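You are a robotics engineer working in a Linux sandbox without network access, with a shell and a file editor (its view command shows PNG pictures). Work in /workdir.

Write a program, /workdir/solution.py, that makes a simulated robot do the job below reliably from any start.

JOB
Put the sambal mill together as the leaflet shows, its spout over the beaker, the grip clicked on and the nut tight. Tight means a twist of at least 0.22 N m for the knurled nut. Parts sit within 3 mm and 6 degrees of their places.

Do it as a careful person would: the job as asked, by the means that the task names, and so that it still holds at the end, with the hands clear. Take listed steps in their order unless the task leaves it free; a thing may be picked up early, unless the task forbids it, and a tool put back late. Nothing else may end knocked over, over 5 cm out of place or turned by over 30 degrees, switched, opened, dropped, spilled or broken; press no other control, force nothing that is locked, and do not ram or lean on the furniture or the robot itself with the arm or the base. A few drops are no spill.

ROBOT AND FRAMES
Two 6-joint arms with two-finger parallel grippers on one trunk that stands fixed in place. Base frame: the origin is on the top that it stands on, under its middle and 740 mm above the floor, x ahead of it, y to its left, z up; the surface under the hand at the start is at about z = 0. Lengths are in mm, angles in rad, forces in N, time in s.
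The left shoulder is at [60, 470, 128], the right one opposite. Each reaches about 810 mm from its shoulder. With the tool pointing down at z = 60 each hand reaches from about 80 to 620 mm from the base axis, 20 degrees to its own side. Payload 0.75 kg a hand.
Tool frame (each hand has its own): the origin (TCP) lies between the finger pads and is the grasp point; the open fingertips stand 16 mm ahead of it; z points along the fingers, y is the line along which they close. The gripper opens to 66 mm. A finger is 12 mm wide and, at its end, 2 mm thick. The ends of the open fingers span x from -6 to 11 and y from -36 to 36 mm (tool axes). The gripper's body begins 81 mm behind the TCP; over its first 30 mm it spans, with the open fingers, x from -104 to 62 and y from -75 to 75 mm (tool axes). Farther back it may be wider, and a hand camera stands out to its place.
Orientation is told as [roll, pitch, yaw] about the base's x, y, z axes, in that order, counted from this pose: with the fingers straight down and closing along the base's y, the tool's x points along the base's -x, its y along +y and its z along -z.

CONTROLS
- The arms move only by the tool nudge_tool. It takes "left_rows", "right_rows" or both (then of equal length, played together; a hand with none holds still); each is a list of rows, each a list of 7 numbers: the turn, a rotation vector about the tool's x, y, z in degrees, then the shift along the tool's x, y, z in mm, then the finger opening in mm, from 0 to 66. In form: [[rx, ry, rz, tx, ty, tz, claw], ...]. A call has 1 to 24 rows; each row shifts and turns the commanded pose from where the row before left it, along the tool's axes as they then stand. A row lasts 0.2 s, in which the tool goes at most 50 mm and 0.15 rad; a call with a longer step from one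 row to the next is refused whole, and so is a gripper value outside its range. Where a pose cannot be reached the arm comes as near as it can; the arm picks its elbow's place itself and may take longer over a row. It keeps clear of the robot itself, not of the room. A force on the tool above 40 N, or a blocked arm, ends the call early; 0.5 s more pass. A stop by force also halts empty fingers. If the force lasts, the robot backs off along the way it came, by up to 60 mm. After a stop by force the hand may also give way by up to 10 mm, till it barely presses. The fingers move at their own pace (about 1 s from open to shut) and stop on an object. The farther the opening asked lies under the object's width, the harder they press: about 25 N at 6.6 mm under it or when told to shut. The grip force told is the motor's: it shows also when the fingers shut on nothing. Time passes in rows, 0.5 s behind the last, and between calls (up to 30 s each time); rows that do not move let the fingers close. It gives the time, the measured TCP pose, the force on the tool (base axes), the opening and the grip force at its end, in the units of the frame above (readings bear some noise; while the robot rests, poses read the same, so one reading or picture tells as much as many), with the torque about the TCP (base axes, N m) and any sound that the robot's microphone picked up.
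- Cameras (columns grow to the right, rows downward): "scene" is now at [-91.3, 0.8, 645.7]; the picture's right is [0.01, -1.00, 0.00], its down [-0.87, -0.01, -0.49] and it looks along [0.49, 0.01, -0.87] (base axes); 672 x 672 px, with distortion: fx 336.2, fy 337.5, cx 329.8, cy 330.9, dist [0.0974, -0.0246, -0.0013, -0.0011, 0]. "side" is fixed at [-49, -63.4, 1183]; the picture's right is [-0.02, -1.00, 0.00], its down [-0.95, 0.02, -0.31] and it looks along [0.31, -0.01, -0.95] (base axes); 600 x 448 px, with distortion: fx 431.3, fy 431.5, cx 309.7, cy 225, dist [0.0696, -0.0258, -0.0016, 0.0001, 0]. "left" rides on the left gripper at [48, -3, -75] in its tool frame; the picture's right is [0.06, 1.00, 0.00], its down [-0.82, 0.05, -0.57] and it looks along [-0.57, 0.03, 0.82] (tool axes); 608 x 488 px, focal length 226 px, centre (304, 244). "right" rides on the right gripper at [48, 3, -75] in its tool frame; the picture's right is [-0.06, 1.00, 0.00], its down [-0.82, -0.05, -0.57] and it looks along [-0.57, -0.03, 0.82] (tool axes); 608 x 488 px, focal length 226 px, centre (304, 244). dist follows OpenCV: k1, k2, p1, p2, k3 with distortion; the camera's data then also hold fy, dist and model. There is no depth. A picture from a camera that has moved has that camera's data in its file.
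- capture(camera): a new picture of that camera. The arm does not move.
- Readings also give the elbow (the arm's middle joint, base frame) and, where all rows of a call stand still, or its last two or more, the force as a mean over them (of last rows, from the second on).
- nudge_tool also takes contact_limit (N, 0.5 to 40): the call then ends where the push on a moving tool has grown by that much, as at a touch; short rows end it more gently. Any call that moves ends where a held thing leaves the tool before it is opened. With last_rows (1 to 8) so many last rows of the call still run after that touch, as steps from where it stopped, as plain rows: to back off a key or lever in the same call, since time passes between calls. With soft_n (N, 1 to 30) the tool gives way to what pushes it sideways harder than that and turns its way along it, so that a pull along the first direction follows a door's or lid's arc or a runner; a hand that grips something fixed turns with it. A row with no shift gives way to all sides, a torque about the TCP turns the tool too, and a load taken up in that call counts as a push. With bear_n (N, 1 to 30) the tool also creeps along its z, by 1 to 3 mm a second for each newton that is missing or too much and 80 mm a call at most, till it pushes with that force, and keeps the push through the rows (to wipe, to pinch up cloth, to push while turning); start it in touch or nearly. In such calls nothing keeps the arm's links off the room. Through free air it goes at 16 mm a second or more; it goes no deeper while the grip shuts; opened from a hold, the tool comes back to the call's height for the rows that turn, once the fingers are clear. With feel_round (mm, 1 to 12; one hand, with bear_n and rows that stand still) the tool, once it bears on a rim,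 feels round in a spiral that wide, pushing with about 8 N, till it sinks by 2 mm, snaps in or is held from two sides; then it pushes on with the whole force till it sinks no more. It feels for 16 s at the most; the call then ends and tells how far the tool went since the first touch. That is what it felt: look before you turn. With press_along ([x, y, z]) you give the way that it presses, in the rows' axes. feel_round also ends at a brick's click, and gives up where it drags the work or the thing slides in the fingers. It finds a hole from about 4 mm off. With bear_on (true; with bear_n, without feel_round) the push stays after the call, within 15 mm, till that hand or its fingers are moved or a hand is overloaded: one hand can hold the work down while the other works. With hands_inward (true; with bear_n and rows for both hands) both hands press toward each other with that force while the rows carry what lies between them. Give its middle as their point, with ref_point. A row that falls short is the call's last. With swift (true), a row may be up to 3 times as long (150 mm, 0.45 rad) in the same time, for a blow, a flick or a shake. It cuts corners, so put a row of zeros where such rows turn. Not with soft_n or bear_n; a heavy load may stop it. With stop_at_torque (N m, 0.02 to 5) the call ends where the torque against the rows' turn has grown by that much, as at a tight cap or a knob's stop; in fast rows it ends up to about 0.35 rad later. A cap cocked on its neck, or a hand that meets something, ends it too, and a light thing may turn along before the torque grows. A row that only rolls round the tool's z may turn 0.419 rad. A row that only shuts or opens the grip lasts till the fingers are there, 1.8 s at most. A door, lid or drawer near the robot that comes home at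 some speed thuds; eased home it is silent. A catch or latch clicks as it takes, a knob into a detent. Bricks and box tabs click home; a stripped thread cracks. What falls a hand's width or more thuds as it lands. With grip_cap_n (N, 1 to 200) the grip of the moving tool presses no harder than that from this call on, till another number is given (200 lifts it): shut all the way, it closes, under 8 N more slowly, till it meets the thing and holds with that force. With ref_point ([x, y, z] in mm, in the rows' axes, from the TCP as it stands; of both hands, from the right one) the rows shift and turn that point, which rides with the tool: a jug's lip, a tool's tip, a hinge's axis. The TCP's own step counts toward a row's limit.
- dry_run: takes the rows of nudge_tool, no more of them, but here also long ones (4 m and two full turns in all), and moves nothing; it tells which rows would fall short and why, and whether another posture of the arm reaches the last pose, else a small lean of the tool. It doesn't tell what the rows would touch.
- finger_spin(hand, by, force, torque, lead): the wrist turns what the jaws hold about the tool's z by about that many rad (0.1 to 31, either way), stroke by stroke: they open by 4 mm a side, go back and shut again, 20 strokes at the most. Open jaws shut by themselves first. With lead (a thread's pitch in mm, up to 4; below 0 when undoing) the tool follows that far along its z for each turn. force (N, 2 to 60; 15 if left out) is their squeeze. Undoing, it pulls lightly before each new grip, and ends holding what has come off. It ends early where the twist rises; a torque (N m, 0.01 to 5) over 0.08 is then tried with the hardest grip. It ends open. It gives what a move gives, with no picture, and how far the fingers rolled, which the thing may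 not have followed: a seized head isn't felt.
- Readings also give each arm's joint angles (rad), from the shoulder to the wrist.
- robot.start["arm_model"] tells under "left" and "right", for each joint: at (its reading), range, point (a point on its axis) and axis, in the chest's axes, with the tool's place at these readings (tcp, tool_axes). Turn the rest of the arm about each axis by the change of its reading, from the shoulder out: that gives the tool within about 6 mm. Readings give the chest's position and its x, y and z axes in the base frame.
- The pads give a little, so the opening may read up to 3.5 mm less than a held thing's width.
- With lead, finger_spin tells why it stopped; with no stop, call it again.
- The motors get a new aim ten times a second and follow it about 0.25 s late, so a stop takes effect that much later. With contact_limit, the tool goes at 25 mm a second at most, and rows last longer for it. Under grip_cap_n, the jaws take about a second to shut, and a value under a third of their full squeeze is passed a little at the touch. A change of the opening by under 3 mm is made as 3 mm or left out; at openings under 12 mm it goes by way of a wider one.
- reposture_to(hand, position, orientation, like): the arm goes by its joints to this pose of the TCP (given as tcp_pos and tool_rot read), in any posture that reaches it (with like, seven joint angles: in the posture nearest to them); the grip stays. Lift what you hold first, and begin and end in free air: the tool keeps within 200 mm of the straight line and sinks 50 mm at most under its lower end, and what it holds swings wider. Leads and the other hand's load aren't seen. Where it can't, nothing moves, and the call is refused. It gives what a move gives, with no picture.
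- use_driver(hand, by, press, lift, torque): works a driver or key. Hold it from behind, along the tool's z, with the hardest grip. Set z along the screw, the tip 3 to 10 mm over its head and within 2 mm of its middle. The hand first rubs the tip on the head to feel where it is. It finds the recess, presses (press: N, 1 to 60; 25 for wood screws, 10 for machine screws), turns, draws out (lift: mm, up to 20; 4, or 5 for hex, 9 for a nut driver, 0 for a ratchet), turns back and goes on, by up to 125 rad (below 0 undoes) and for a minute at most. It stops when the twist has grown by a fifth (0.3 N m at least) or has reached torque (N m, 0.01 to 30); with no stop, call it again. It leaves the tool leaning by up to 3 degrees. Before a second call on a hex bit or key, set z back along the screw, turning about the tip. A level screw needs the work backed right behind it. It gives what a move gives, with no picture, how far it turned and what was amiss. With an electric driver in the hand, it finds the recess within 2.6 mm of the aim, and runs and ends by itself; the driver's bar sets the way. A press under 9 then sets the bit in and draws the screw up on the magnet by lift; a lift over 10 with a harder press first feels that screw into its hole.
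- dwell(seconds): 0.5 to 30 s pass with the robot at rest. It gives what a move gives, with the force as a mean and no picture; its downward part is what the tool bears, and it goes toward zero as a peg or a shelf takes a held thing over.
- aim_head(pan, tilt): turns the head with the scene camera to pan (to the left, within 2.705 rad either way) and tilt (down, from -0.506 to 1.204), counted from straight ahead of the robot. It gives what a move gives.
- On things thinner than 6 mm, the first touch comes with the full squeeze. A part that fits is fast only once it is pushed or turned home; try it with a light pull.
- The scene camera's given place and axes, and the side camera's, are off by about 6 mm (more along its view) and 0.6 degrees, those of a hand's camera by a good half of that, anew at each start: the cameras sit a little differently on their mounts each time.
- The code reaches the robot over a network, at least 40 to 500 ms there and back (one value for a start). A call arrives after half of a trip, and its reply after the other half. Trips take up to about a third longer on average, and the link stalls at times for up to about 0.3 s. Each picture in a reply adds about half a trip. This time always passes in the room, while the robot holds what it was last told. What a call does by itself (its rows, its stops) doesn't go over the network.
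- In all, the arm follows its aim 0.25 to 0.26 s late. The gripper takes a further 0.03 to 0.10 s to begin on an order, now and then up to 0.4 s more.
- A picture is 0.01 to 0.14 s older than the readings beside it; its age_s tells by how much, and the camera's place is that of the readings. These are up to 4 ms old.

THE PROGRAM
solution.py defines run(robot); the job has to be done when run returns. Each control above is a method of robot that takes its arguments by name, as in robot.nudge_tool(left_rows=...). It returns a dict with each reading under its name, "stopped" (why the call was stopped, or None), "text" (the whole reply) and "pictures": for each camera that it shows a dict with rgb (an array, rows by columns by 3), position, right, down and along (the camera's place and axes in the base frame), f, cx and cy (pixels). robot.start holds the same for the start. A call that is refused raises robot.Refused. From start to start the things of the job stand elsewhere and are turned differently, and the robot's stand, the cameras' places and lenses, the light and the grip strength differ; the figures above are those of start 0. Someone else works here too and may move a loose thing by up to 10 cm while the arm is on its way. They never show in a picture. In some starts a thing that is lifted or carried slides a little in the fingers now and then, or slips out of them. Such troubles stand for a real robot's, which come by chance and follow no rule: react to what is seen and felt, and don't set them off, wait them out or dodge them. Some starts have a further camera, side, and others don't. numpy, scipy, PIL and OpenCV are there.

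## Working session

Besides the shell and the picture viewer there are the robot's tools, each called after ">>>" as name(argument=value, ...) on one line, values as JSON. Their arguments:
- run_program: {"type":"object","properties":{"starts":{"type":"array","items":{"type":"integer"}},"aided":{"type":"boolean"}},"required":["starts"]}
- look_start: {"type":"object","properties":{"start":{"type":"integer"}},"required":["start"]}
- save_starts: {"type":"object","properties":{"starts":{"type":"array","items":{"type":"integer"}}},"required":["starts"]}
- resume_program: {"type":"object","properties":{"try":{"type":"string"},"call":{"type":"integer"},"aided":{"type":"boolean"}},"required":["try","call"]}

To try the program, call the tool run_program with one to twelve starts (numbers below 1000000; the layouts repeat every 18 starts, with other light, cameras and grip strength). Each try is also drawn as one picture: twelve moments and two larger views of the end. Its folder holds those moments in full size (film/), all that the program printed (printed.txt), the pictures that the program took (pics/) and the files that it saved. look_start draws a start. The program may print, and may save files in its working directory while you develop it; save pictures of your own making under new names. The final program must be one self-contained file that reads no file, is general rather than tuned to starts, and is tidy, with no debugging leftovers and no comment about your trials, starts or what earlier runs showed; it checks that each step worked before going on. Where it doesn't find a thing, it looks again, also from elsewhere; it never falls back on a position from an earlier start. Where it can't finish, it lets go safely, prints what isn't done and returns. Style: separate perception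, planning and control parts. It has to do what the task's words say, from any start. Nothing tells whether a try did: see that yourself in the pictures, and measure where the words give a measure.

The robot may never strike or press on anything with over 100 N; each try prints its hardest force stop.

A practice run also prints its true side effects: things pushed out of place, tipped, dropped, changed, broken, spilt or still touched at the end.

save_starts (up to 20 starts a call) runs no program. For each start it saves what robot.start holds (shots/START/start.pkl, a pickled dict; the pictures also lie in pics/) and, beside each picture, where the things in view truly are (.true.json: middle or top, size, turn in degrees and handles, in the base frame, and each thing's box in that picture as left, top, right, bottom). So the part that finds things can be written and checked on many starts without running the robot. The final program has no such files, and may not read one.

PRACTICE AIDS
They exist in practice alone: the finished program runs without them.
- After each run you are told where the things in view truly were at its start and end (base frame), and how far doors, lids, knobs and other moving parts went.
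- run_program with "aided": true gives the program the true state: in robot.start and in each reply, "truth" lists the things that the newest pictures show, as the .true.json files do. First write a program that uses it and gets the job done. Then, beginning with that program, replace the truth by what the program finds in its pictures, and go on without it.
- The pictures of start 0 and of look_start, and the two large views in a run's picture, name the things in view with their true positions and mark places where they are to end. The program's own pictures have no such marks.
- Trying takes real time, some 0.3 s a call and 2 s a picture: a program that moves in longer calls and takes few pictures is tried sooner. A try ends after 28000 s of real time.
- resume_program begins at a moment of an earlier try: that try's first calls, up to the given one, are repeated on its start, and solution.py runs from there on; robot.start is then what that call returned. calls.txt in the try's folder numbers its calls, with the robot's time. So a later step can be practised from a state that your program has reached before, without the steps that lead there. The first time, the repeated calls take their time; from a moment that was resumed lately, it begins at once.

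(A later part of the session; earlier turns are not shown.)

>>> run_program(starts=[3,4,7,8,9,10,11,12,13,14,15,16], aided=true)

```text
start 3: the program ran to its end; ended at 1476 s after 830 calls; force stops 1, the hardest at 40 N; side effects: none; picture: runs/037_start3/film.png
truly, at the start (base frame, mm): steel beaker middle [301.0, 360.0, 23.0], turned 48.0 degrees; spouted catch pan middle [536.0, 218.0, 14.0], turned 89.0 degrees; grooved bed stone middle [213.0, 186.0, 11.0], turned -82.0 degrees; brass spacer middle [392.0, 317.0, 5.0], turned 153.0 degrees; runner stone middle [479.0, 80.0, 40.0], turned -8.0 degrees; mill hopper middle [454.0, -117.0, 23.0], turned 7.0 degrees; crank arm middle [262.0, -317.0, 18.0], turned 17.0 degrees; pressure spring middle [186.0, 304.0, 9.0], turned -41.0 degrees; knurled nut middle [234.0, -209.0, 8.0], turned 40.0 degrees; wooden crank grip middle [163.0, 39.0, 14.0], turned 76.0 degrees
truly, at the end (base frame, mm): steel beaker middle [300.0, 79.0, 33.0], turned -11.0 degrees; spouted catch pan middle [379.0, 80.0, 84.0], turned -90.0 degrees; grooved bed stone middle [391.0, 80.0, 85.0], turned -90.0 degrees; brass spacer middle [391.0, 80.0, 92.0], turned 114.0 degrees; runner stone middle [391.0, 80.0, 137.0], turned 22.0 degrees; mill hopper middle [391.0, 80.0, 135.0], turned -25.0 degrees; crank arm middle [385.0, 41.0, 181.0], turned -99.0 degrees; pressure spring middle [392.0, 81.0, 190.0], turned -136.0 degrees; knurled nut middle [391.0, 80.0, 206.0], turned -3.0 degrees; wooden crank grip middle [378.0, -4.0, 199.0], turned -166.0 degrees; tomato middle [641.0, 500.0, 24.0], turned -90.0 degrees; tomato middle [636.0, 385.0, 25.0], turned -10.0 degrees
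[283] TROUBLE the runner is not where it was
[758] TWIST [0.39 0.33 0.36 0.34]
find@25 beaker@65 pan@163 stone@222 spacer@278 runner@350 hopper@408 crank@467 spring@516 nut@559 tighten@758 grip@810 click@827

start 4: the program ran to its end; ended at 348 s after 185 calls; force stops 1, the hardest at 40 N; side effects: mill cup is still touched; picture: runs/037_start4/film.png
truly, at the start (base frame, mm): steel beaker middle [75.0, 138.0, 23.0], turned -2.0 degrees; spouted catch pan middle [326.0, 154.0, 14.0], turned -92.0 degrees; grooved bed stone middle [36.0, 225.0, 11.0], turned -76.0 degrees; brass spacer middle [36.0, 301.0, 5.0], turned -81.0 degrees; runner stone middle [247.0, -7.0, 40.0], turned 119.0 degrees; mill hopper middle [220.0, -123.0, 23.0], turned 177.0 degrees; crank arm middle [104.0, -107.0, 18.0], turned -120.0 degrees; pressure spring middle [145.0, 237.0, 9.0], turned -82.0 degrees; knurled nut middle [205.0, -408.0, 8.0], turned -39.0 degrees; wooden crank grip middle [-100.0, -205.0, 14.0], turned 77.0 degrees; leaflet middle [411.0, -148.0, 133.0], turned -91.0 degrees; tomato middle [391.0, 450.0, 24.0], turned -90.0 degrees; tomato middle [436.0, 390.0, 25.0], turned -50.0 degrees; tomato middle [386.0, 335.0, 25.0], turned -10.0 degrees; enamel plate middle [411.0, 390.0, 8.0], turned -90.0 degrees
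truly, at the end (base frame, mm): steel beaker middle [49.0, 38.0, 69.0], turned -31.0 degrees; spouted catch pan middle [326.0, 154.0, 14.0], turned -92.0 degrees; grooved bed stone middle [36.0, 225.0, 11.0], turned -76.0 degrees; brass spacer middle [36.0, 301.0, 5.0], turned -81.0 degrees; runner stone middle [247.0, -7.0, 40.0], turned 119.0 degrees; mill hopper middle [220.0, -123.0, 23.0], turned 177.0 degrees; crank arm middle [104.0, -107.0, 18.0], turned -120.0 degrees; pressure spring middle [145.0, 237.0, 9.0], turned -82.0 degrees; knurled nut middle [205.0, -408.0, 8.0], turned -39.0 degrees; wooden crank grip middle [-100.0, -205.0, 14.0], turned 77.0 degrees; leaflet middle [411.0, -148.0, 133.0], turned -91.0 degrees; leaflet middle [425.0, -805.0, 133.0], turned -90.0 degrees; tomato middle [386.0, 335.0, 25.0], turned -10.0 degrees
[44] TROUBLE the left arm was held up
[75] TROUBLE the beaker is not where it was
[99] TROUBLE the left arm was held up
[141] TROUBLE the left arm was held up
[143] TROUBLE it found no way there; nothing moved
[184] TROUBLE the left arm was held up
[184] persist:2134 Trouble(Trouble('the left arm was held up'))
find@24

start 7: the program ran to its end; ended at 1623 s after 875 calls; force stops 0; side effects: none; picture: runs/037_start7/film.png
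truly, at the start (base frame, mm): steel beaker middle [151.0, 129.0, 23.0], turned -70.0 degrees; spouted catch pan middle [464.0, 26.0, 14.0], turned 6.0 degrees; grooved bed stone middle [54.0, 100.0, 11.0], turned -170.0 degrees; brass spacer middle [470.0, 198.0, 5.0], turned 71.0 degrees; runner stone middle [91.0, -145.0, 40.0], turned -87.0 degrees; mill hopper middle [307.0, -233.0, 23.0], turned -136.0 degrees; crank arm middle [61.0, -303.0, 18.0], turned 67.0 degrees; pressure spring middle [357.0, 100.0, 9.0], turned -119.0 degrees; knurled nut middle [406.0, -356.0, 8.0], turned -43.0 degrees; wooden crank grip middle [245.0, -114.0, 14.0], turned -96.0 degrees; leaflet middle [559.0, -291.0, 133.0], turned -89.0 degrees; tomato middle [541.0, 400.0, 24.0], turned -90.0 degrees; tomato middle [536.0, 285.0, 25.0], turned -10.0 degrees; enamel plate middle [561.0, 340.0, 8.0], turned -90.0 degrees; tomato middle [586.0, 340.0, 25.0], turned -50.0 degrees
truly, at the end (base frame, mm): steel beaker middle [199.0, -21.0, 33.0], turned -100.0 degrees; spouted catch pan middle [279.0, -20.0, 84.0], turned -92.0 degrees; grooved bed stone middle [291.0, -20.0, 85.0], turned -89.0 degrees; brass spacer middle [291.0, -20.0, 92.0], turned 18.0 degrees; runner stone middle [291.0, -19.0, 137.0], turned -74.0 degrees; mill hopper middle [291.0, -19.0, 135.0], turned -90.0 degrees; crank arm middle [302.0, -57.0, 181.0], turned -75.0 degrees; pressure spring middle [291.0, -19.0, 190.0], turned -125.0 degrees; knurled nut middle [291.0, -20.0, 206.0], turned -38.0 degrees; wooden crank grip middle [314.0, -101.0, 199.0], turned -126.0 degrees; leaflet middle [559.0, -291.0, 133.0], turned -89.0 degrees; tomato middle [541.0, 400.0, 24.0], turned -90.0 degrees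; tomato middle [536.0, 285.0, 25.0], turned -10.0 degrees; enamel plate middle [561.0, 340.0, 8.0], turned -90.0 degrees
[326] TROUBLE the hopper has slipped out of the fingers
[393] TROUBLE the crank is not where it was
[762] TWIST [0.34 0.38 0.36 0.41]
find@25 beaker@67 pan@133 stone@189 spacer@244 runner@306 hopper@383 crank@456 spring@505 nut@571 tighten@762 grip@850 click@872

start 8: the program ran to its end; ended at 1821 s after 1056 calls; force stops 1, the hardest at 40 N; side effects: none; picture: runs/037_start8/film.png
truly, at the start (base frame, mm): steel beaker middle [484.0, 325.0, 23.0], turned 108.0 degrees; spouted catch pan middle [458.0, 160.0, 14.0], turned -176.0 degrees; grooved bed stone middle [174.0, 8.0, 11.0], turned -31.0 degrees; brass spacer middle [293.0, 266.0, 5.0], turned -154.0 degrees; runner stone middle [324.0, -197.0, 40.0], turned 12.0 degrees; mill hopper middle [454.0, -195.0, 23.0], turned -166.0 degrees; crank arm middle [188.0, -252.0, 18.0], turned 42.0 degrees; pressure spring middle [528.0, 30.0, 9.0], turned -143.0 degrees; knurled nut middle [378.0, -338.0, 8.0], turned 25.0 degrees; wooden crank grip middle [498.0, -76.0, 14.0], turned -12.0 degrees; leaflet middle [668.0, -251.0, 133.0], turned -87.0 degrees
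truly, at the end (base frame, mm): steel beaker middle [300.0, -20.0, 33.0], turned 86.0 degrees; spouted catch pan middle [378.0, -20.0, 84.0], turned -90.0 degrees; grooved bed stone middle [391.0, -20.0, 85.0], turned -1.0 degrees; brass spacer middle [391.0, -20.0, 92.0], turned -116.0 degrees; runner stone middle [391.0, -20.0, 137.0], turned 62.0 degrees; mill hopper middle [392.0, -20.0, 135.0], turned -119.0 degrees; crank arm middle [372.0, -54.0, 181.0], turned -119.0 degrees; pressure spring middle [392.0, -19.0, 190.0], turned -148.0 degrees; knurled nut middle [391.0, -20.0, 206.0], turned 74.0 degrees; wooden crank grip middle [350.0, -94.0, 199.0], turned -90.0 degrees
[46] TROUBLE the beaker has slipped out of the fingers
[180] TROUBLE the pan has turned too far in the fingers
[459] TROUBLE the hopper has slipped out of the fingers
[544] TROUBLE the crank has turned too far in the fingers
[938] TWIST [0.29 0.31 0.31 0.44]
find@25 beaker@98 pan@258 stone@317 spacer@376 runner@441 hopper@518 crank@623 spring@675 nut@720 tighten@938 grip@1032 click@1053

start 9: the program ran to its end; ended at 1333 s after 825 calls; force stops 0; side effects: none; picture: runs/037_start9/film.png
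truly, at the start (base frame, mm): steel beaker middle [315.0, 434.0, 23.0], turned 64.0 degrees; spouted catch pan middle [173.0, 160.0, 14.0], turned -68.0 degrees; grooved bed stone middle [197.0, -147.0, 11.0], turned 32.0 degrees; brass spacer middle [353.0, 233.0, 5.0], turned -155.0 degrees; runner stone middle [79.0, -101.0, 40.0], turned -98.0 degrees; mill hopper middle [373.0, 73.0, 23.0], turned 87.0 degrees; crank arm middle [61.0, -235.0, 18.0], turned -99.0 degrees; pressure spring middle [3.0, 201.0, 9.0], turned 177.0 degrees; knurled nut middle [227.0, -280.0, 8.0], turned -174.0 degrees; wooden crank grip middle [121.0, -331.0, 14.0], turned 19.0 degrees; leaflet middle [389.0, -306.0, 133.0], turned -92.0 degrees; tomato middle [441.0, 450.0, 24.0], turned -90.0 degrees; tomato middle [436.0, 335.0, 25.0], turned -10.0 degrees; tomato middle [486.0, 390.0, 25.0], turned -50.0 degrees; enamel plate middle [461.0, 390.0, 8.0], turned -90.0 degrees
truly, at the end (base frame, mm): steel beaker middle [99.0, 31.0, 33.0], turned -101.0 degrees; spouted catch pan middle [179.0, 30.0, 84.0], turned -90.0 degrees; grooved bed stone middle [191.0, 30.0, 85.0], turned -179.0 degrees; brass spacer middle [191.0, 30.0, 92.0], turned 171.0 degrees; runner stone middle [191.0, 30.0, 137.0], turned -75.0 degrees; mill hopper middle [191.0, 30.0, 135.0], turned 72.0 degrees; crank arm middle [180.0, 68.0, 181.0], turned 106.0 degrees; pressure spring middle [191.0, 29.0, 190.0], turned 157.0 degrees; knurled nut middle [191.0, 30.0, 206.0], turned 35.0 degrees; wooden crank grip middle [121.0, -331.0, 14.0], turned 19.0 degrees; leaflet middle [389.0, -306.0, 133.0], turned -92.0 degrees; tomato middle [441.0, 450.0, 24.0], turned -90.0 degrees; tomato middle [436.0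, 335.0, 25.0], turned -10.0 degrees; tomato middle [486.0, 390.0, 25.0], turned -50.0 degrees; enamel plate middle [461.0, 390.0, 8.0], turned -90.0 degrees
[247] TROUBLE the runner is not where it was
[734] TWIST [0.18 0.28 0.26 0.27 0.28]
[752] TROUBLE something is in the way of the fingers at the grip
[769] TROUBLE something is in the way of the fingers at the grip
[783] TROUBLE the right arm was held up
[797] TROUBLE the right arm was held up
[811] TROUBLE the right arm was held up
[825] TROUBLE the right arm was held up
[825] persist:2134 Trouble(Trouble('the right arm was held up'))
find@22 beaker@65 pan@126 stone@188 spacer@242 runner@309 hopper@366 crank@431 spring@484 nut@531 tighten@734

start 10: the program ran to its end; ended at 1850 s after 937 calls; force stops 4, the hardest at 40 N; side effects: none; picture: runs/037_start10/film.png
truly, at the start (base frame, mm): steel beaker middle [342.0, 240.0, 23.0], turned -105.0 degrees; spouted catch pan middle [247.0, 416.0, 14.0], turned -126.0 degrees; grooved bed stone middle [393.0, 417.0, 11.0], turned -162.0 degrees; brass spacer middle [432.0, 207.0, 5.0], turned 32.0 degrees; runner stone middle [394.0, -318.0, 40.0], turned 102.0 degrees; mill hopper middle [543.0, 132.0, 23.0], turned 37.0 degrees; crank arm middle [167.0, -44.0, 18.0], turned -36.0 degrees; pressure spring middle [265.0, 190.0, 9.0], turned -19.0 degrees; knurled nut middle [298.0, -232.0, 8.0], turned -104.0 degrees; wooden crank grip middle [429.0, -95.0, 14.0], turned 55.0 degrees; leaflet middle [598.0, -226.0, 133.0], turned -99.0 degrees
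truly, at the end (base frame, mm): steel beaker middle [299.0, 81.0, 33.0], turned -137.0 degrees; spouted catch pan middle [378.0, 80.0, 84.0], turned -89.0 degrees; grooved bed stone middle [391.0, 80.0, 85.0], turned 179.0 degrees; brass spacer middle [391.0, 80.0, 92.0], turned 54.0 degrees; runner stone middle [391.0, 80.0, 137.0], turned 121.0 degrees; mill hopper middle [391.0, 80.0, 135.0], turned 24.0 degrees; crank arm middle [410.0, 114.0, 181.0], turned 60.0 degrees; pressure spring middle [390.0, 80.0, 190.0], turned -16.0 degrees; knurled nut middle [391.0, 80.0, 206.0], turned 152.0 degrees; wooden crank grip middle [432.0, 154.0, 199.0], turned 103.0 degrees
[248] TROUBLE the runner is not where it was
[255] TROUBLE the runner is not where it was
[274] TROUBLE the runner is not where it was
[816] TWIST [0.35 0.29 0.25 0.39 0.26]
find@25 beaker@65 pan@126 stone@184 spacer@242 runner@381 hopper@436 crank@496 spring@548 nut@588 tighten@816 grip@911 click@934

start 11: the program ran to its end; ended at 1455 s after 803 calls; force stops 0; side effects: none; picture: runs/037_start11/film.png
truly, at the start (base frame, mm): steel beaker middle [351.0, 320.0, 23.0], turned 72.0 degrees; spouted catch pan middle [341.0, 161.0, 14.0], turned 180.0 degrees; grooved bed stone middle [183.0, 244.0, 11.0], turned 26.0 degrees; brass spacer middle [447.0, 262.0, 5.0], turned 19.0 degrees; runner stone middle [387.0, -183.0, 40.0], turned -20.0 degrees; mill hopper middle [481.0, 1.0, 23.0], turned -85.0 degrees; crank arm middle [313.0, -416.0, 18.0], turned 38.0 degrees; pressure spring middle [457.0, 93.0, 9.0], turned 62.0 degrees; knurled nut middle [171.0, -184.0, 8.0], turned 92.0 degrees; wooden crank grip middle [277.0, -141.0, 14.0], turned -22.0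 degrees; leaflet middle [661.0, -281.0, 133.0], turned -91.0 degrees
truly, at the end (base frame, mm): steel beaker middle [299.0, -19.0, 33.0], turned -5.0 degrees; spouted catch pan middle [378.0, -20.0, 84.0], turned -90.0 degrees; grooved bed stone middle [391.0, -20.0, 85.0], turned 90.0 degrees; runner stone middle [391.0, -20.0, 137.0], turned -38.0 degrees; mill hopper middle [391.0, -20.0, 135.0], turned -85.0 degrees; crank arm middle [354.0, -34.0, 181.0], turned -159.0 degrees; pressure spring middle [392.0, -20.0, 190.0], turned 58.0 degrees; knurled nut middle [391.0, -20.0, 206.0], turned 88.0 degrees; wooden crank grip middle [312.0, -51.0, 199.0], turned -77.0 degrees
[727] TWIST [0.49 0.42 0.53 0.4 ]
find@25 beaker@66 pan@127 stone@185 spacer@241 runner@303 hopper@365 crank@427 spring@479 nut@520 tighten@727 grip@779 click@800

start 12: the program ran to its end; ended at 1725 s after 1085 calls; force stops 9, the hardest at 58 N; side effects: none; picture: runs/037_start12/film.png
truly, at the start (base frame, mm): steel beaker middle [44.0, 127.0, 23.0], turned 116.0 degrees; spouted catch pan middle [295.0, 233.0, 14.0], turned 75.0 degrees; grooved bed stone middle [166.0, 284.0, 11.0], turned -87.0 degrees; brass spacer middle [72.0, 276.0, 5.0], turned 107.0 degrees; runner stone middle [333.0, -97.0, 40.0], turned -174.0 degrees; mill hopper middle [40.0, -221.0, 23.0], turned 170.0 degrees; crank arm middle [185.0, -113.0, 18.0], turned -63.0 degrees; pressure spring middle [304.0, 348.0, 9.0], turned -15.0 degrees; knurled nut middle [259.0, -242.0, 8.0], turned -63.0 degrees; wooden crank grip middle [312.0, -394.0, 14.0], turned -159.0 degrees; leaflet middle [518.0, -216.0, 133.0], turned -90.0 degrees; tomato middle [486.0, 335.0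, 25.0], turned -10.0 degrees
truly, at the end (base frame, mm): steel beaker middle [150.0, 30.0, 33.0], turned 132.0 degrees; spouted catch pan middle [228.0, 30.0, 84.0], turned -87.0 degrees; grooved bed stone middle [241.0, 30.0, 85.0], turned 2.0 degrees; brass spacer middle [241.0, 30.0, 92.0], turned -174.0 degrees; runner stone middle [241.0, 30.0, 137.0], turned -164.0 degrees; mill hopper middle [242.0, 30.0, 135.0], turned -173.0 degrees; crank arm middle [203.0, 19.0, 181.0], turned -165.0 degrees; pressure spring middle [242.0, 30.0, 190.0], turned -112.0 degrees; knurled nut middle [241.0, 30.0, 206.0], turned 55.0 degrees; wooden crank grip middle [159.0, 8.0, 199.0], turned -98.0 degrees; tomato middle [491.0, 450.0, 24.0], turned -90.0 degrees; tomato middle [486.0, 335.0, 25.0], turned -10.0 degrees; tomato middle [536.0, 390.0, 25.0], turned -50.0 degrees; enamel plate middle [511.0, 390.0, 8.0], turned -90.0 degrees; leaflet middle [518.0, -216.0, 133.0], turned -90.0 degrees
[699] TROUBLE the left arm was held up
[971] TWIST [0.16 0.2 0.18 0.22 0.21 0.43 0.19]
find@26 beaker@67 pan@127 stone@187 spacer@238 runner@297 hopper@352 crank@417 spring@467 nut@513 tighten@971 grip@1060 click@1082

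start 13: the program ran to its end; ended at 1390 s after 787 calls; force stops 1, the hardest at 40 N; side effects: none; picture: runs/037_start13/film.png
truly, at the start (base frame, mm): steel beaker middle [263.0, 370.0, 23.0], turned 49.0 degrees; spouted catch pan middle [376.0, 153.0, 14.0], turned -25.0 degrees; grooved bed stone middle [198.0, 222.0, 11.0], turned 103.0 degrees; brass spacer middle [505.0, 228.0, 5.0], turned 74.0 degrees; runner stone middle [388.0, -400.0, 40.0], turned 112.0 degrees; mill hopper middle [434.0, -187.0, 23.0], turned 8.0 degrees; crank arm middle [201.0, -177.0, 18.0], turned -173.0 degrees; pressure spring middle [85.0, 25.0, 9.0], turned 46.0 degrees; knurled nut middle [421.0, -302.0, 8.0], turned 118.0 degrees; wooden crank grip middle [295.0, -390.0, 14.0], turned 91.0 degrees; leaflet middle [625.0, -270.0, 133.0], turned -90.0 degrees
truly, at the end (base frame, mm): steel beaker middle [249.0, -21.0, 33.0], turned -42.0 degrees; spouted catch pan middle [329.0, -20.0, 84.0], turned -91.0 degrees; grooved bed stone middle [341.0, -20.0, 85.0], turned 179.0 degrees; brass spacer middle [341.0, -20.0, 92.0], turned 33.0 degrees; runner stone middle [341.0, -20.0, 137.0], turned 119.0 degrees; mill hopper middle [342.0, -20.0, 135.0], turned 38.0 degrees; crank arm middle [302.0, -19.0, 181.0], turned 179.0 degrees; pressure spring middle [342.0, -20.0, 190.0], turned -51.0 degrees; knurled nut middle [341.0, -20.0, 206.0], turned -71.0 degrees; wooden crank grip middle [257.0, -18.0, 199.0], turned -164.0 degrees; tomato middle [591.0, 400.0, 24.0], turned -90.0 degrees
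[715] TWIST [0.26 0.29 0.36 0.26]
find@25 beaker@68 pan@128 stone@188 spacer@242 runner@303 hopper@359 crank@415 spring@467 nut@509 tighten@715 grip@765 click@784

start 14: the program ran to its end; ended at 1696 s after 849 calls; force stops 0; side effects: none; picture: runs/037_start14/film.png
truly, at the start (base frame, mm): steel beaker middle [181.0, 379.0, 23.0], turned 124.0 degrees; spouted catch pan middle [363.0, 485.0, 14.0], turned 101.0 degrees; grooved bed stone middle [326.0, 364.0, 11.0], turned 95.0 degrees; brass spacer middle [141.0, 122.0, 5.0], turned 143.0 degrees; runner stone middle [111.0, -84.0, 40.0], turned -19.0 degrees; mill hopper middle [336.0, -231.0, 23.0], turned 132.0 degrees; crank arm middle [170.0, -199.0, 18.0], turned -169.0 degrees; pressure spring middle [257.0, 422.0, 9.0], turned -4.0 degrees; knurled nut middle [338.0, -41.0, 8.0], turned -20.0 degrees; wooden crank grip middle [140.0, 45.0, 14.0], turned 76.0 degrees; tomato middle [536.0, 385.0, 25.0], turned -10.0 degrees; enamel plate middle [561.0, 440.0, 8.0], turned -90.0 degrees; tomato middle [541.0, 500.0, 24.0], turned -90.0 degrees; tomato middle [586.0, 440.0, 25.0], turned -50.0 degrees; paper rice parcel middle [366.0, -795.0, 24.0], turned -90.0 degrees
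truly, at the end (base frame, mm): steel beaker middle [199.0, 79.0, 33.0], turned -10.0 degrees; spouted catch pan middle [278.0, 81.0, 84.0], turned -90.0 degrees; grooved bed stone middle [291.0, 80.0, 85.0], turned -1.0 degrees; brass spacer middle [292.0, 80.0, 92.0], turned 173.0 degrees; runner stone middle [291.0, 80.0, 137.0], turned 111.0 degrees; mill hopper middle [292.0, 81.0, 135.0], turned -169.0 degrees; crank arm middle [266.0, 50.0, 181.0], turned -130.0 degrees; pressure spring middle [292.0, 81.0, 190.0], turned 15.0 degrees; knurled nut middle [291.0, 80.0, 206.0], turned 126.0 degrees; wooden crank grip middle [140.0, 45.0, 14.0], turned 76.0 degrees; tomato middle [541.0, 500.0, 24.0], turned -90.0 degrees; tomato middle [536.0, 385.0, 25.0], turned -10.0 degrees; enamel plate middle [561.0, 440.0, 8.0], turned -90.0 degrees; tomato middle [586.0, 440.0, 25.0], turned -50.0 degrees; leaflet middle [552.0, -86.0, 133.0], turned -87.0 degrees
[728] TWIST [0.28 0.35 0.41 0.36]
[743] TROUBLE something is in the way of the fingers at the grip
[765] TROUBLE something is in the way of the fingers at the grip
[785] TROUBLE something is in the way of the fingers at the grip
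[807] TROUBLE something is in the way of the fingers at the grip
[828] TROUBLE something is in the way of the fingers at the grip
[849] TROUBLE something is in the way of the fingers at the grip
[849] persist:2134 Trouble(Trouble('something is in the way of the fingers at the grip'))
find@25 beaker@65 pan@133 stone@192 spacer@248 runner@311 hopper@365 crank@429 spring@479 nut@525 tighten@728

start 15: the program ran to its end; ended at 137 s after 82 calls; force stops 0; side effects: none; picture: runs/037_start15/film.png
truly, at the start (base frame, mm): steel beaker middle [213.0, 297.0, 23.0], turned 93.0 degrees; spouted catch pan middle [376.0, 305.0, 14.0], turned 79.0 degrees; grooved bed stone middle [368.0, 439.0, 11.0], turned 34.0 degrees; brass spacer middle [151.0, 217.0, 5.0], turned -87.0 degrees; runner stone middle [49.0, 119.0, 40.0], turned 174.0 degrees; mill hopper middle [283.0, -72.0, 23.0], turned 34.0 degrees; crank arm middle [67.0, -182.0, 18.0], turned -147.0 degrees; pressure spring middle [127.0, 355.0, 9.0], turned 104.0 degrees; knurled nut middle [394.0, 93.0, 8.0], turned 57.0 degrees; wooden crank grip middle [343.0, -186.0, 14.0], turned -146.0 degrees; tomato middle [536.0, 385.0, 25.0], turned -10.0 degrees; leaflet middle [536.0, -195.0, 133.0], turned -96.0 degrees; tomato middle [541.0, 500.0, 24.0], turned -90.0 degrees; paper rice parcel middle [366.0, -795.0, 24.0], turned -90.0 degrees
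truly, at the end (base frame, mm): steel beaker middle [199.0, 81.0, 33.0], turned 49.0 degrees; spouted catch pan middle [376.0, 305.0, 14.0], turned 79.0 degrees; grooved bed stone middle [368.0, 439.0, 11.0], turned 34.0 degrees; brass spacer middle [151.0, 217.0, 5.0], turned -87.0 degrees; runner stone middle [49.0, 119.0, 40.0], turned 174.0 degrees; mill hopper middle [283.0, -72.0, 23.0], turned 34.0 degrees; crank arm middle [67.0, -182.0, 18.0], turned -147.0 degrees; pressure spring middle [127.0, 355.0, 9.0], turned 104.0 degrees; knurled nut middle [394.0, 93.0, 8.0], turned 57.0 degrees; wooden crank grip middle [343.0, -186.0, 14.0], turned -146.0 degrees; paper rice parcel middle [366.0, -795.0, 24.0], turned -90.0 degrees; leaflet middle [536.0, -195.0, 133.0], turned -96.0 degrees
[64] TROUBLE the left arm was held up
[66] TROUBLE it found no way there; nothing moved
[68] TROUBLE it found no way there; nothing moved
[70] TROUBLE it found no way there; nothing moved
[72] TROUBLE it found no way there; nothing moved
[74] TROUBLE it found no way there; nothing moved
[76] TROUBLE it found no way there; nothing moved
[76] persist:2134 Trouble(Refused('it found no way there; nothing moved'))
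find@24 beaker@66

start 16: the program ran to its end; ended at 1245 s after 810 calls; force stops 0; side effects: none; picture: runs/037_start16/film.png
truly, at the start (base frame, mm): steel beaker middle [313.0, 346.0, 23.0], turned 110.0 degrees; spouted catch pan middle [331.0, 191.0, 14.0], turned -3.0 degrees; grooved bed stone middle [193.0, 171.0, 11.0], turned -168.0 degrees; brass spacer middle [134.0, 317.0, 5.0], turned 114.0 degrees; runner stone middle [338.0, -15.0, 40.0], turned 70.0 degrees; mill hopper middle [123.0, -148.0, 23.0], turned -22.0 degrees; crank arm middle [104.0, -285.0, 18.0], turned 131.0 degrees; pressure spring middle [8.0, 255.0, 9.0], turned 173.0 degrees; knurled nut middle [216.0, -291.0, 8.0], turned -64.0 degrees; wooden crank grip middle [358.0, -191.0, 14.0], turned 6.0 degrees; leaflet middle [513.0, -188.0, 133.0], turned -86.0 degrees; tomato middle [486.0, 335.0, 25.0], turned -10.0 degrees
truly, at the end (base frame, mm): steel beaker middle [149.0, 31.0, 33.0], turned 6.0 degrees; spouted catch pan middle [229.0, 30.0, 84.0], turned -90.0 degrees; grooved bed stone middle [241.0, 31.0, 85.0], turned -180.0 degrees; brass spacer middle [241.0, 31.0, 92.0], turned 14.0 degrees; runner stone middle [241.0, 30.0, 137.0], turned 45.0 degrees; mill hopper middle [241.0, 31.0, 135.0], turned -83.0 degrees; crank arm middle [251.0, -8.0, 181.0], turned -76.0 degrees; pressure spring middle [241.0, 31.0, 190.0], turned 136.0 degrees; knurled nut middle [241.0, 30.0, 206.0], turned 44.0 degrees; wooden crank grip middle [263.0, -52.0, 199.0], turned -74.0 degrees; tomato middle [491.0, 450.0, 24.0], turned -90.0 degrees; tomato middle [486.0, 335.0, 25.0], turned -10.0 degrees; tomato middle [536.0, 390.0, 25.0], turned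 -50.0 degrees; enamel plate middle [511.0, 390.0, 8.0], turned -90.0 degrees; leaflet middle [513.0, -188.0, 133.0], turned -86.0 degrees
[736] TWIST [0.18 0.25 0.32 0.3 0.3 0.26]
find@26 beaker@68 pan@130 stone@188 spacer@245 runner@306 hopper@361 crank@423 spring@473 nut@518 tighten@736 grip@788 click@807
```

```bash
cd /workdir; wc -l dev/src/*; ls runs | tail -20; cat dev/build.sh
```

```text
   287 dev/src/a_head.py
   126 dev/src/b_shapes.py
   210 dev/src/c_vision.py
   172 dev/src/d_survey.py
   101 dev/src/e_hand.py
   116 dev/src/e_world.py
    53 dev/src/f_kin.py
    95 dev/src/g_clear.py
   259 dev/src/h_grasps.py
   210 dev/src/k_arm.py
   520 dev/src/m_job.py
  2149 total
032_start0
033_start0
034_start0
035_start1
035_start2
035_start5
035_start6
036_start4
037_start10
037_start11
037_start12
037_start13
037_start14
037_start15
037_start16
037_start3
037_start4
037_start7
037_start8
037_start9
#!/bin/bash
# build.sh RESUME_PKL|None "step step"
cd /workdir/dev; for f in src/*.py dbg.py ${3:-t_run.py}; do cat $f; echo; echo; done > ../solution.py
python - "$1" "$2" <<'P'
import sys,re
s=open('/workdir/solution.py').read(); r=None if sys.argv[1]=='None' else '/workdir/runs/'+sys.argv[1]
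s=re.sub(r'RESUME, STEPS = .*', f'RESUME, STEPS = {r!r}, {sys.argv[2].split()!r}', s); open('/workdir/solution.py','w').write(s); compile(s,'s','exec')
P
```

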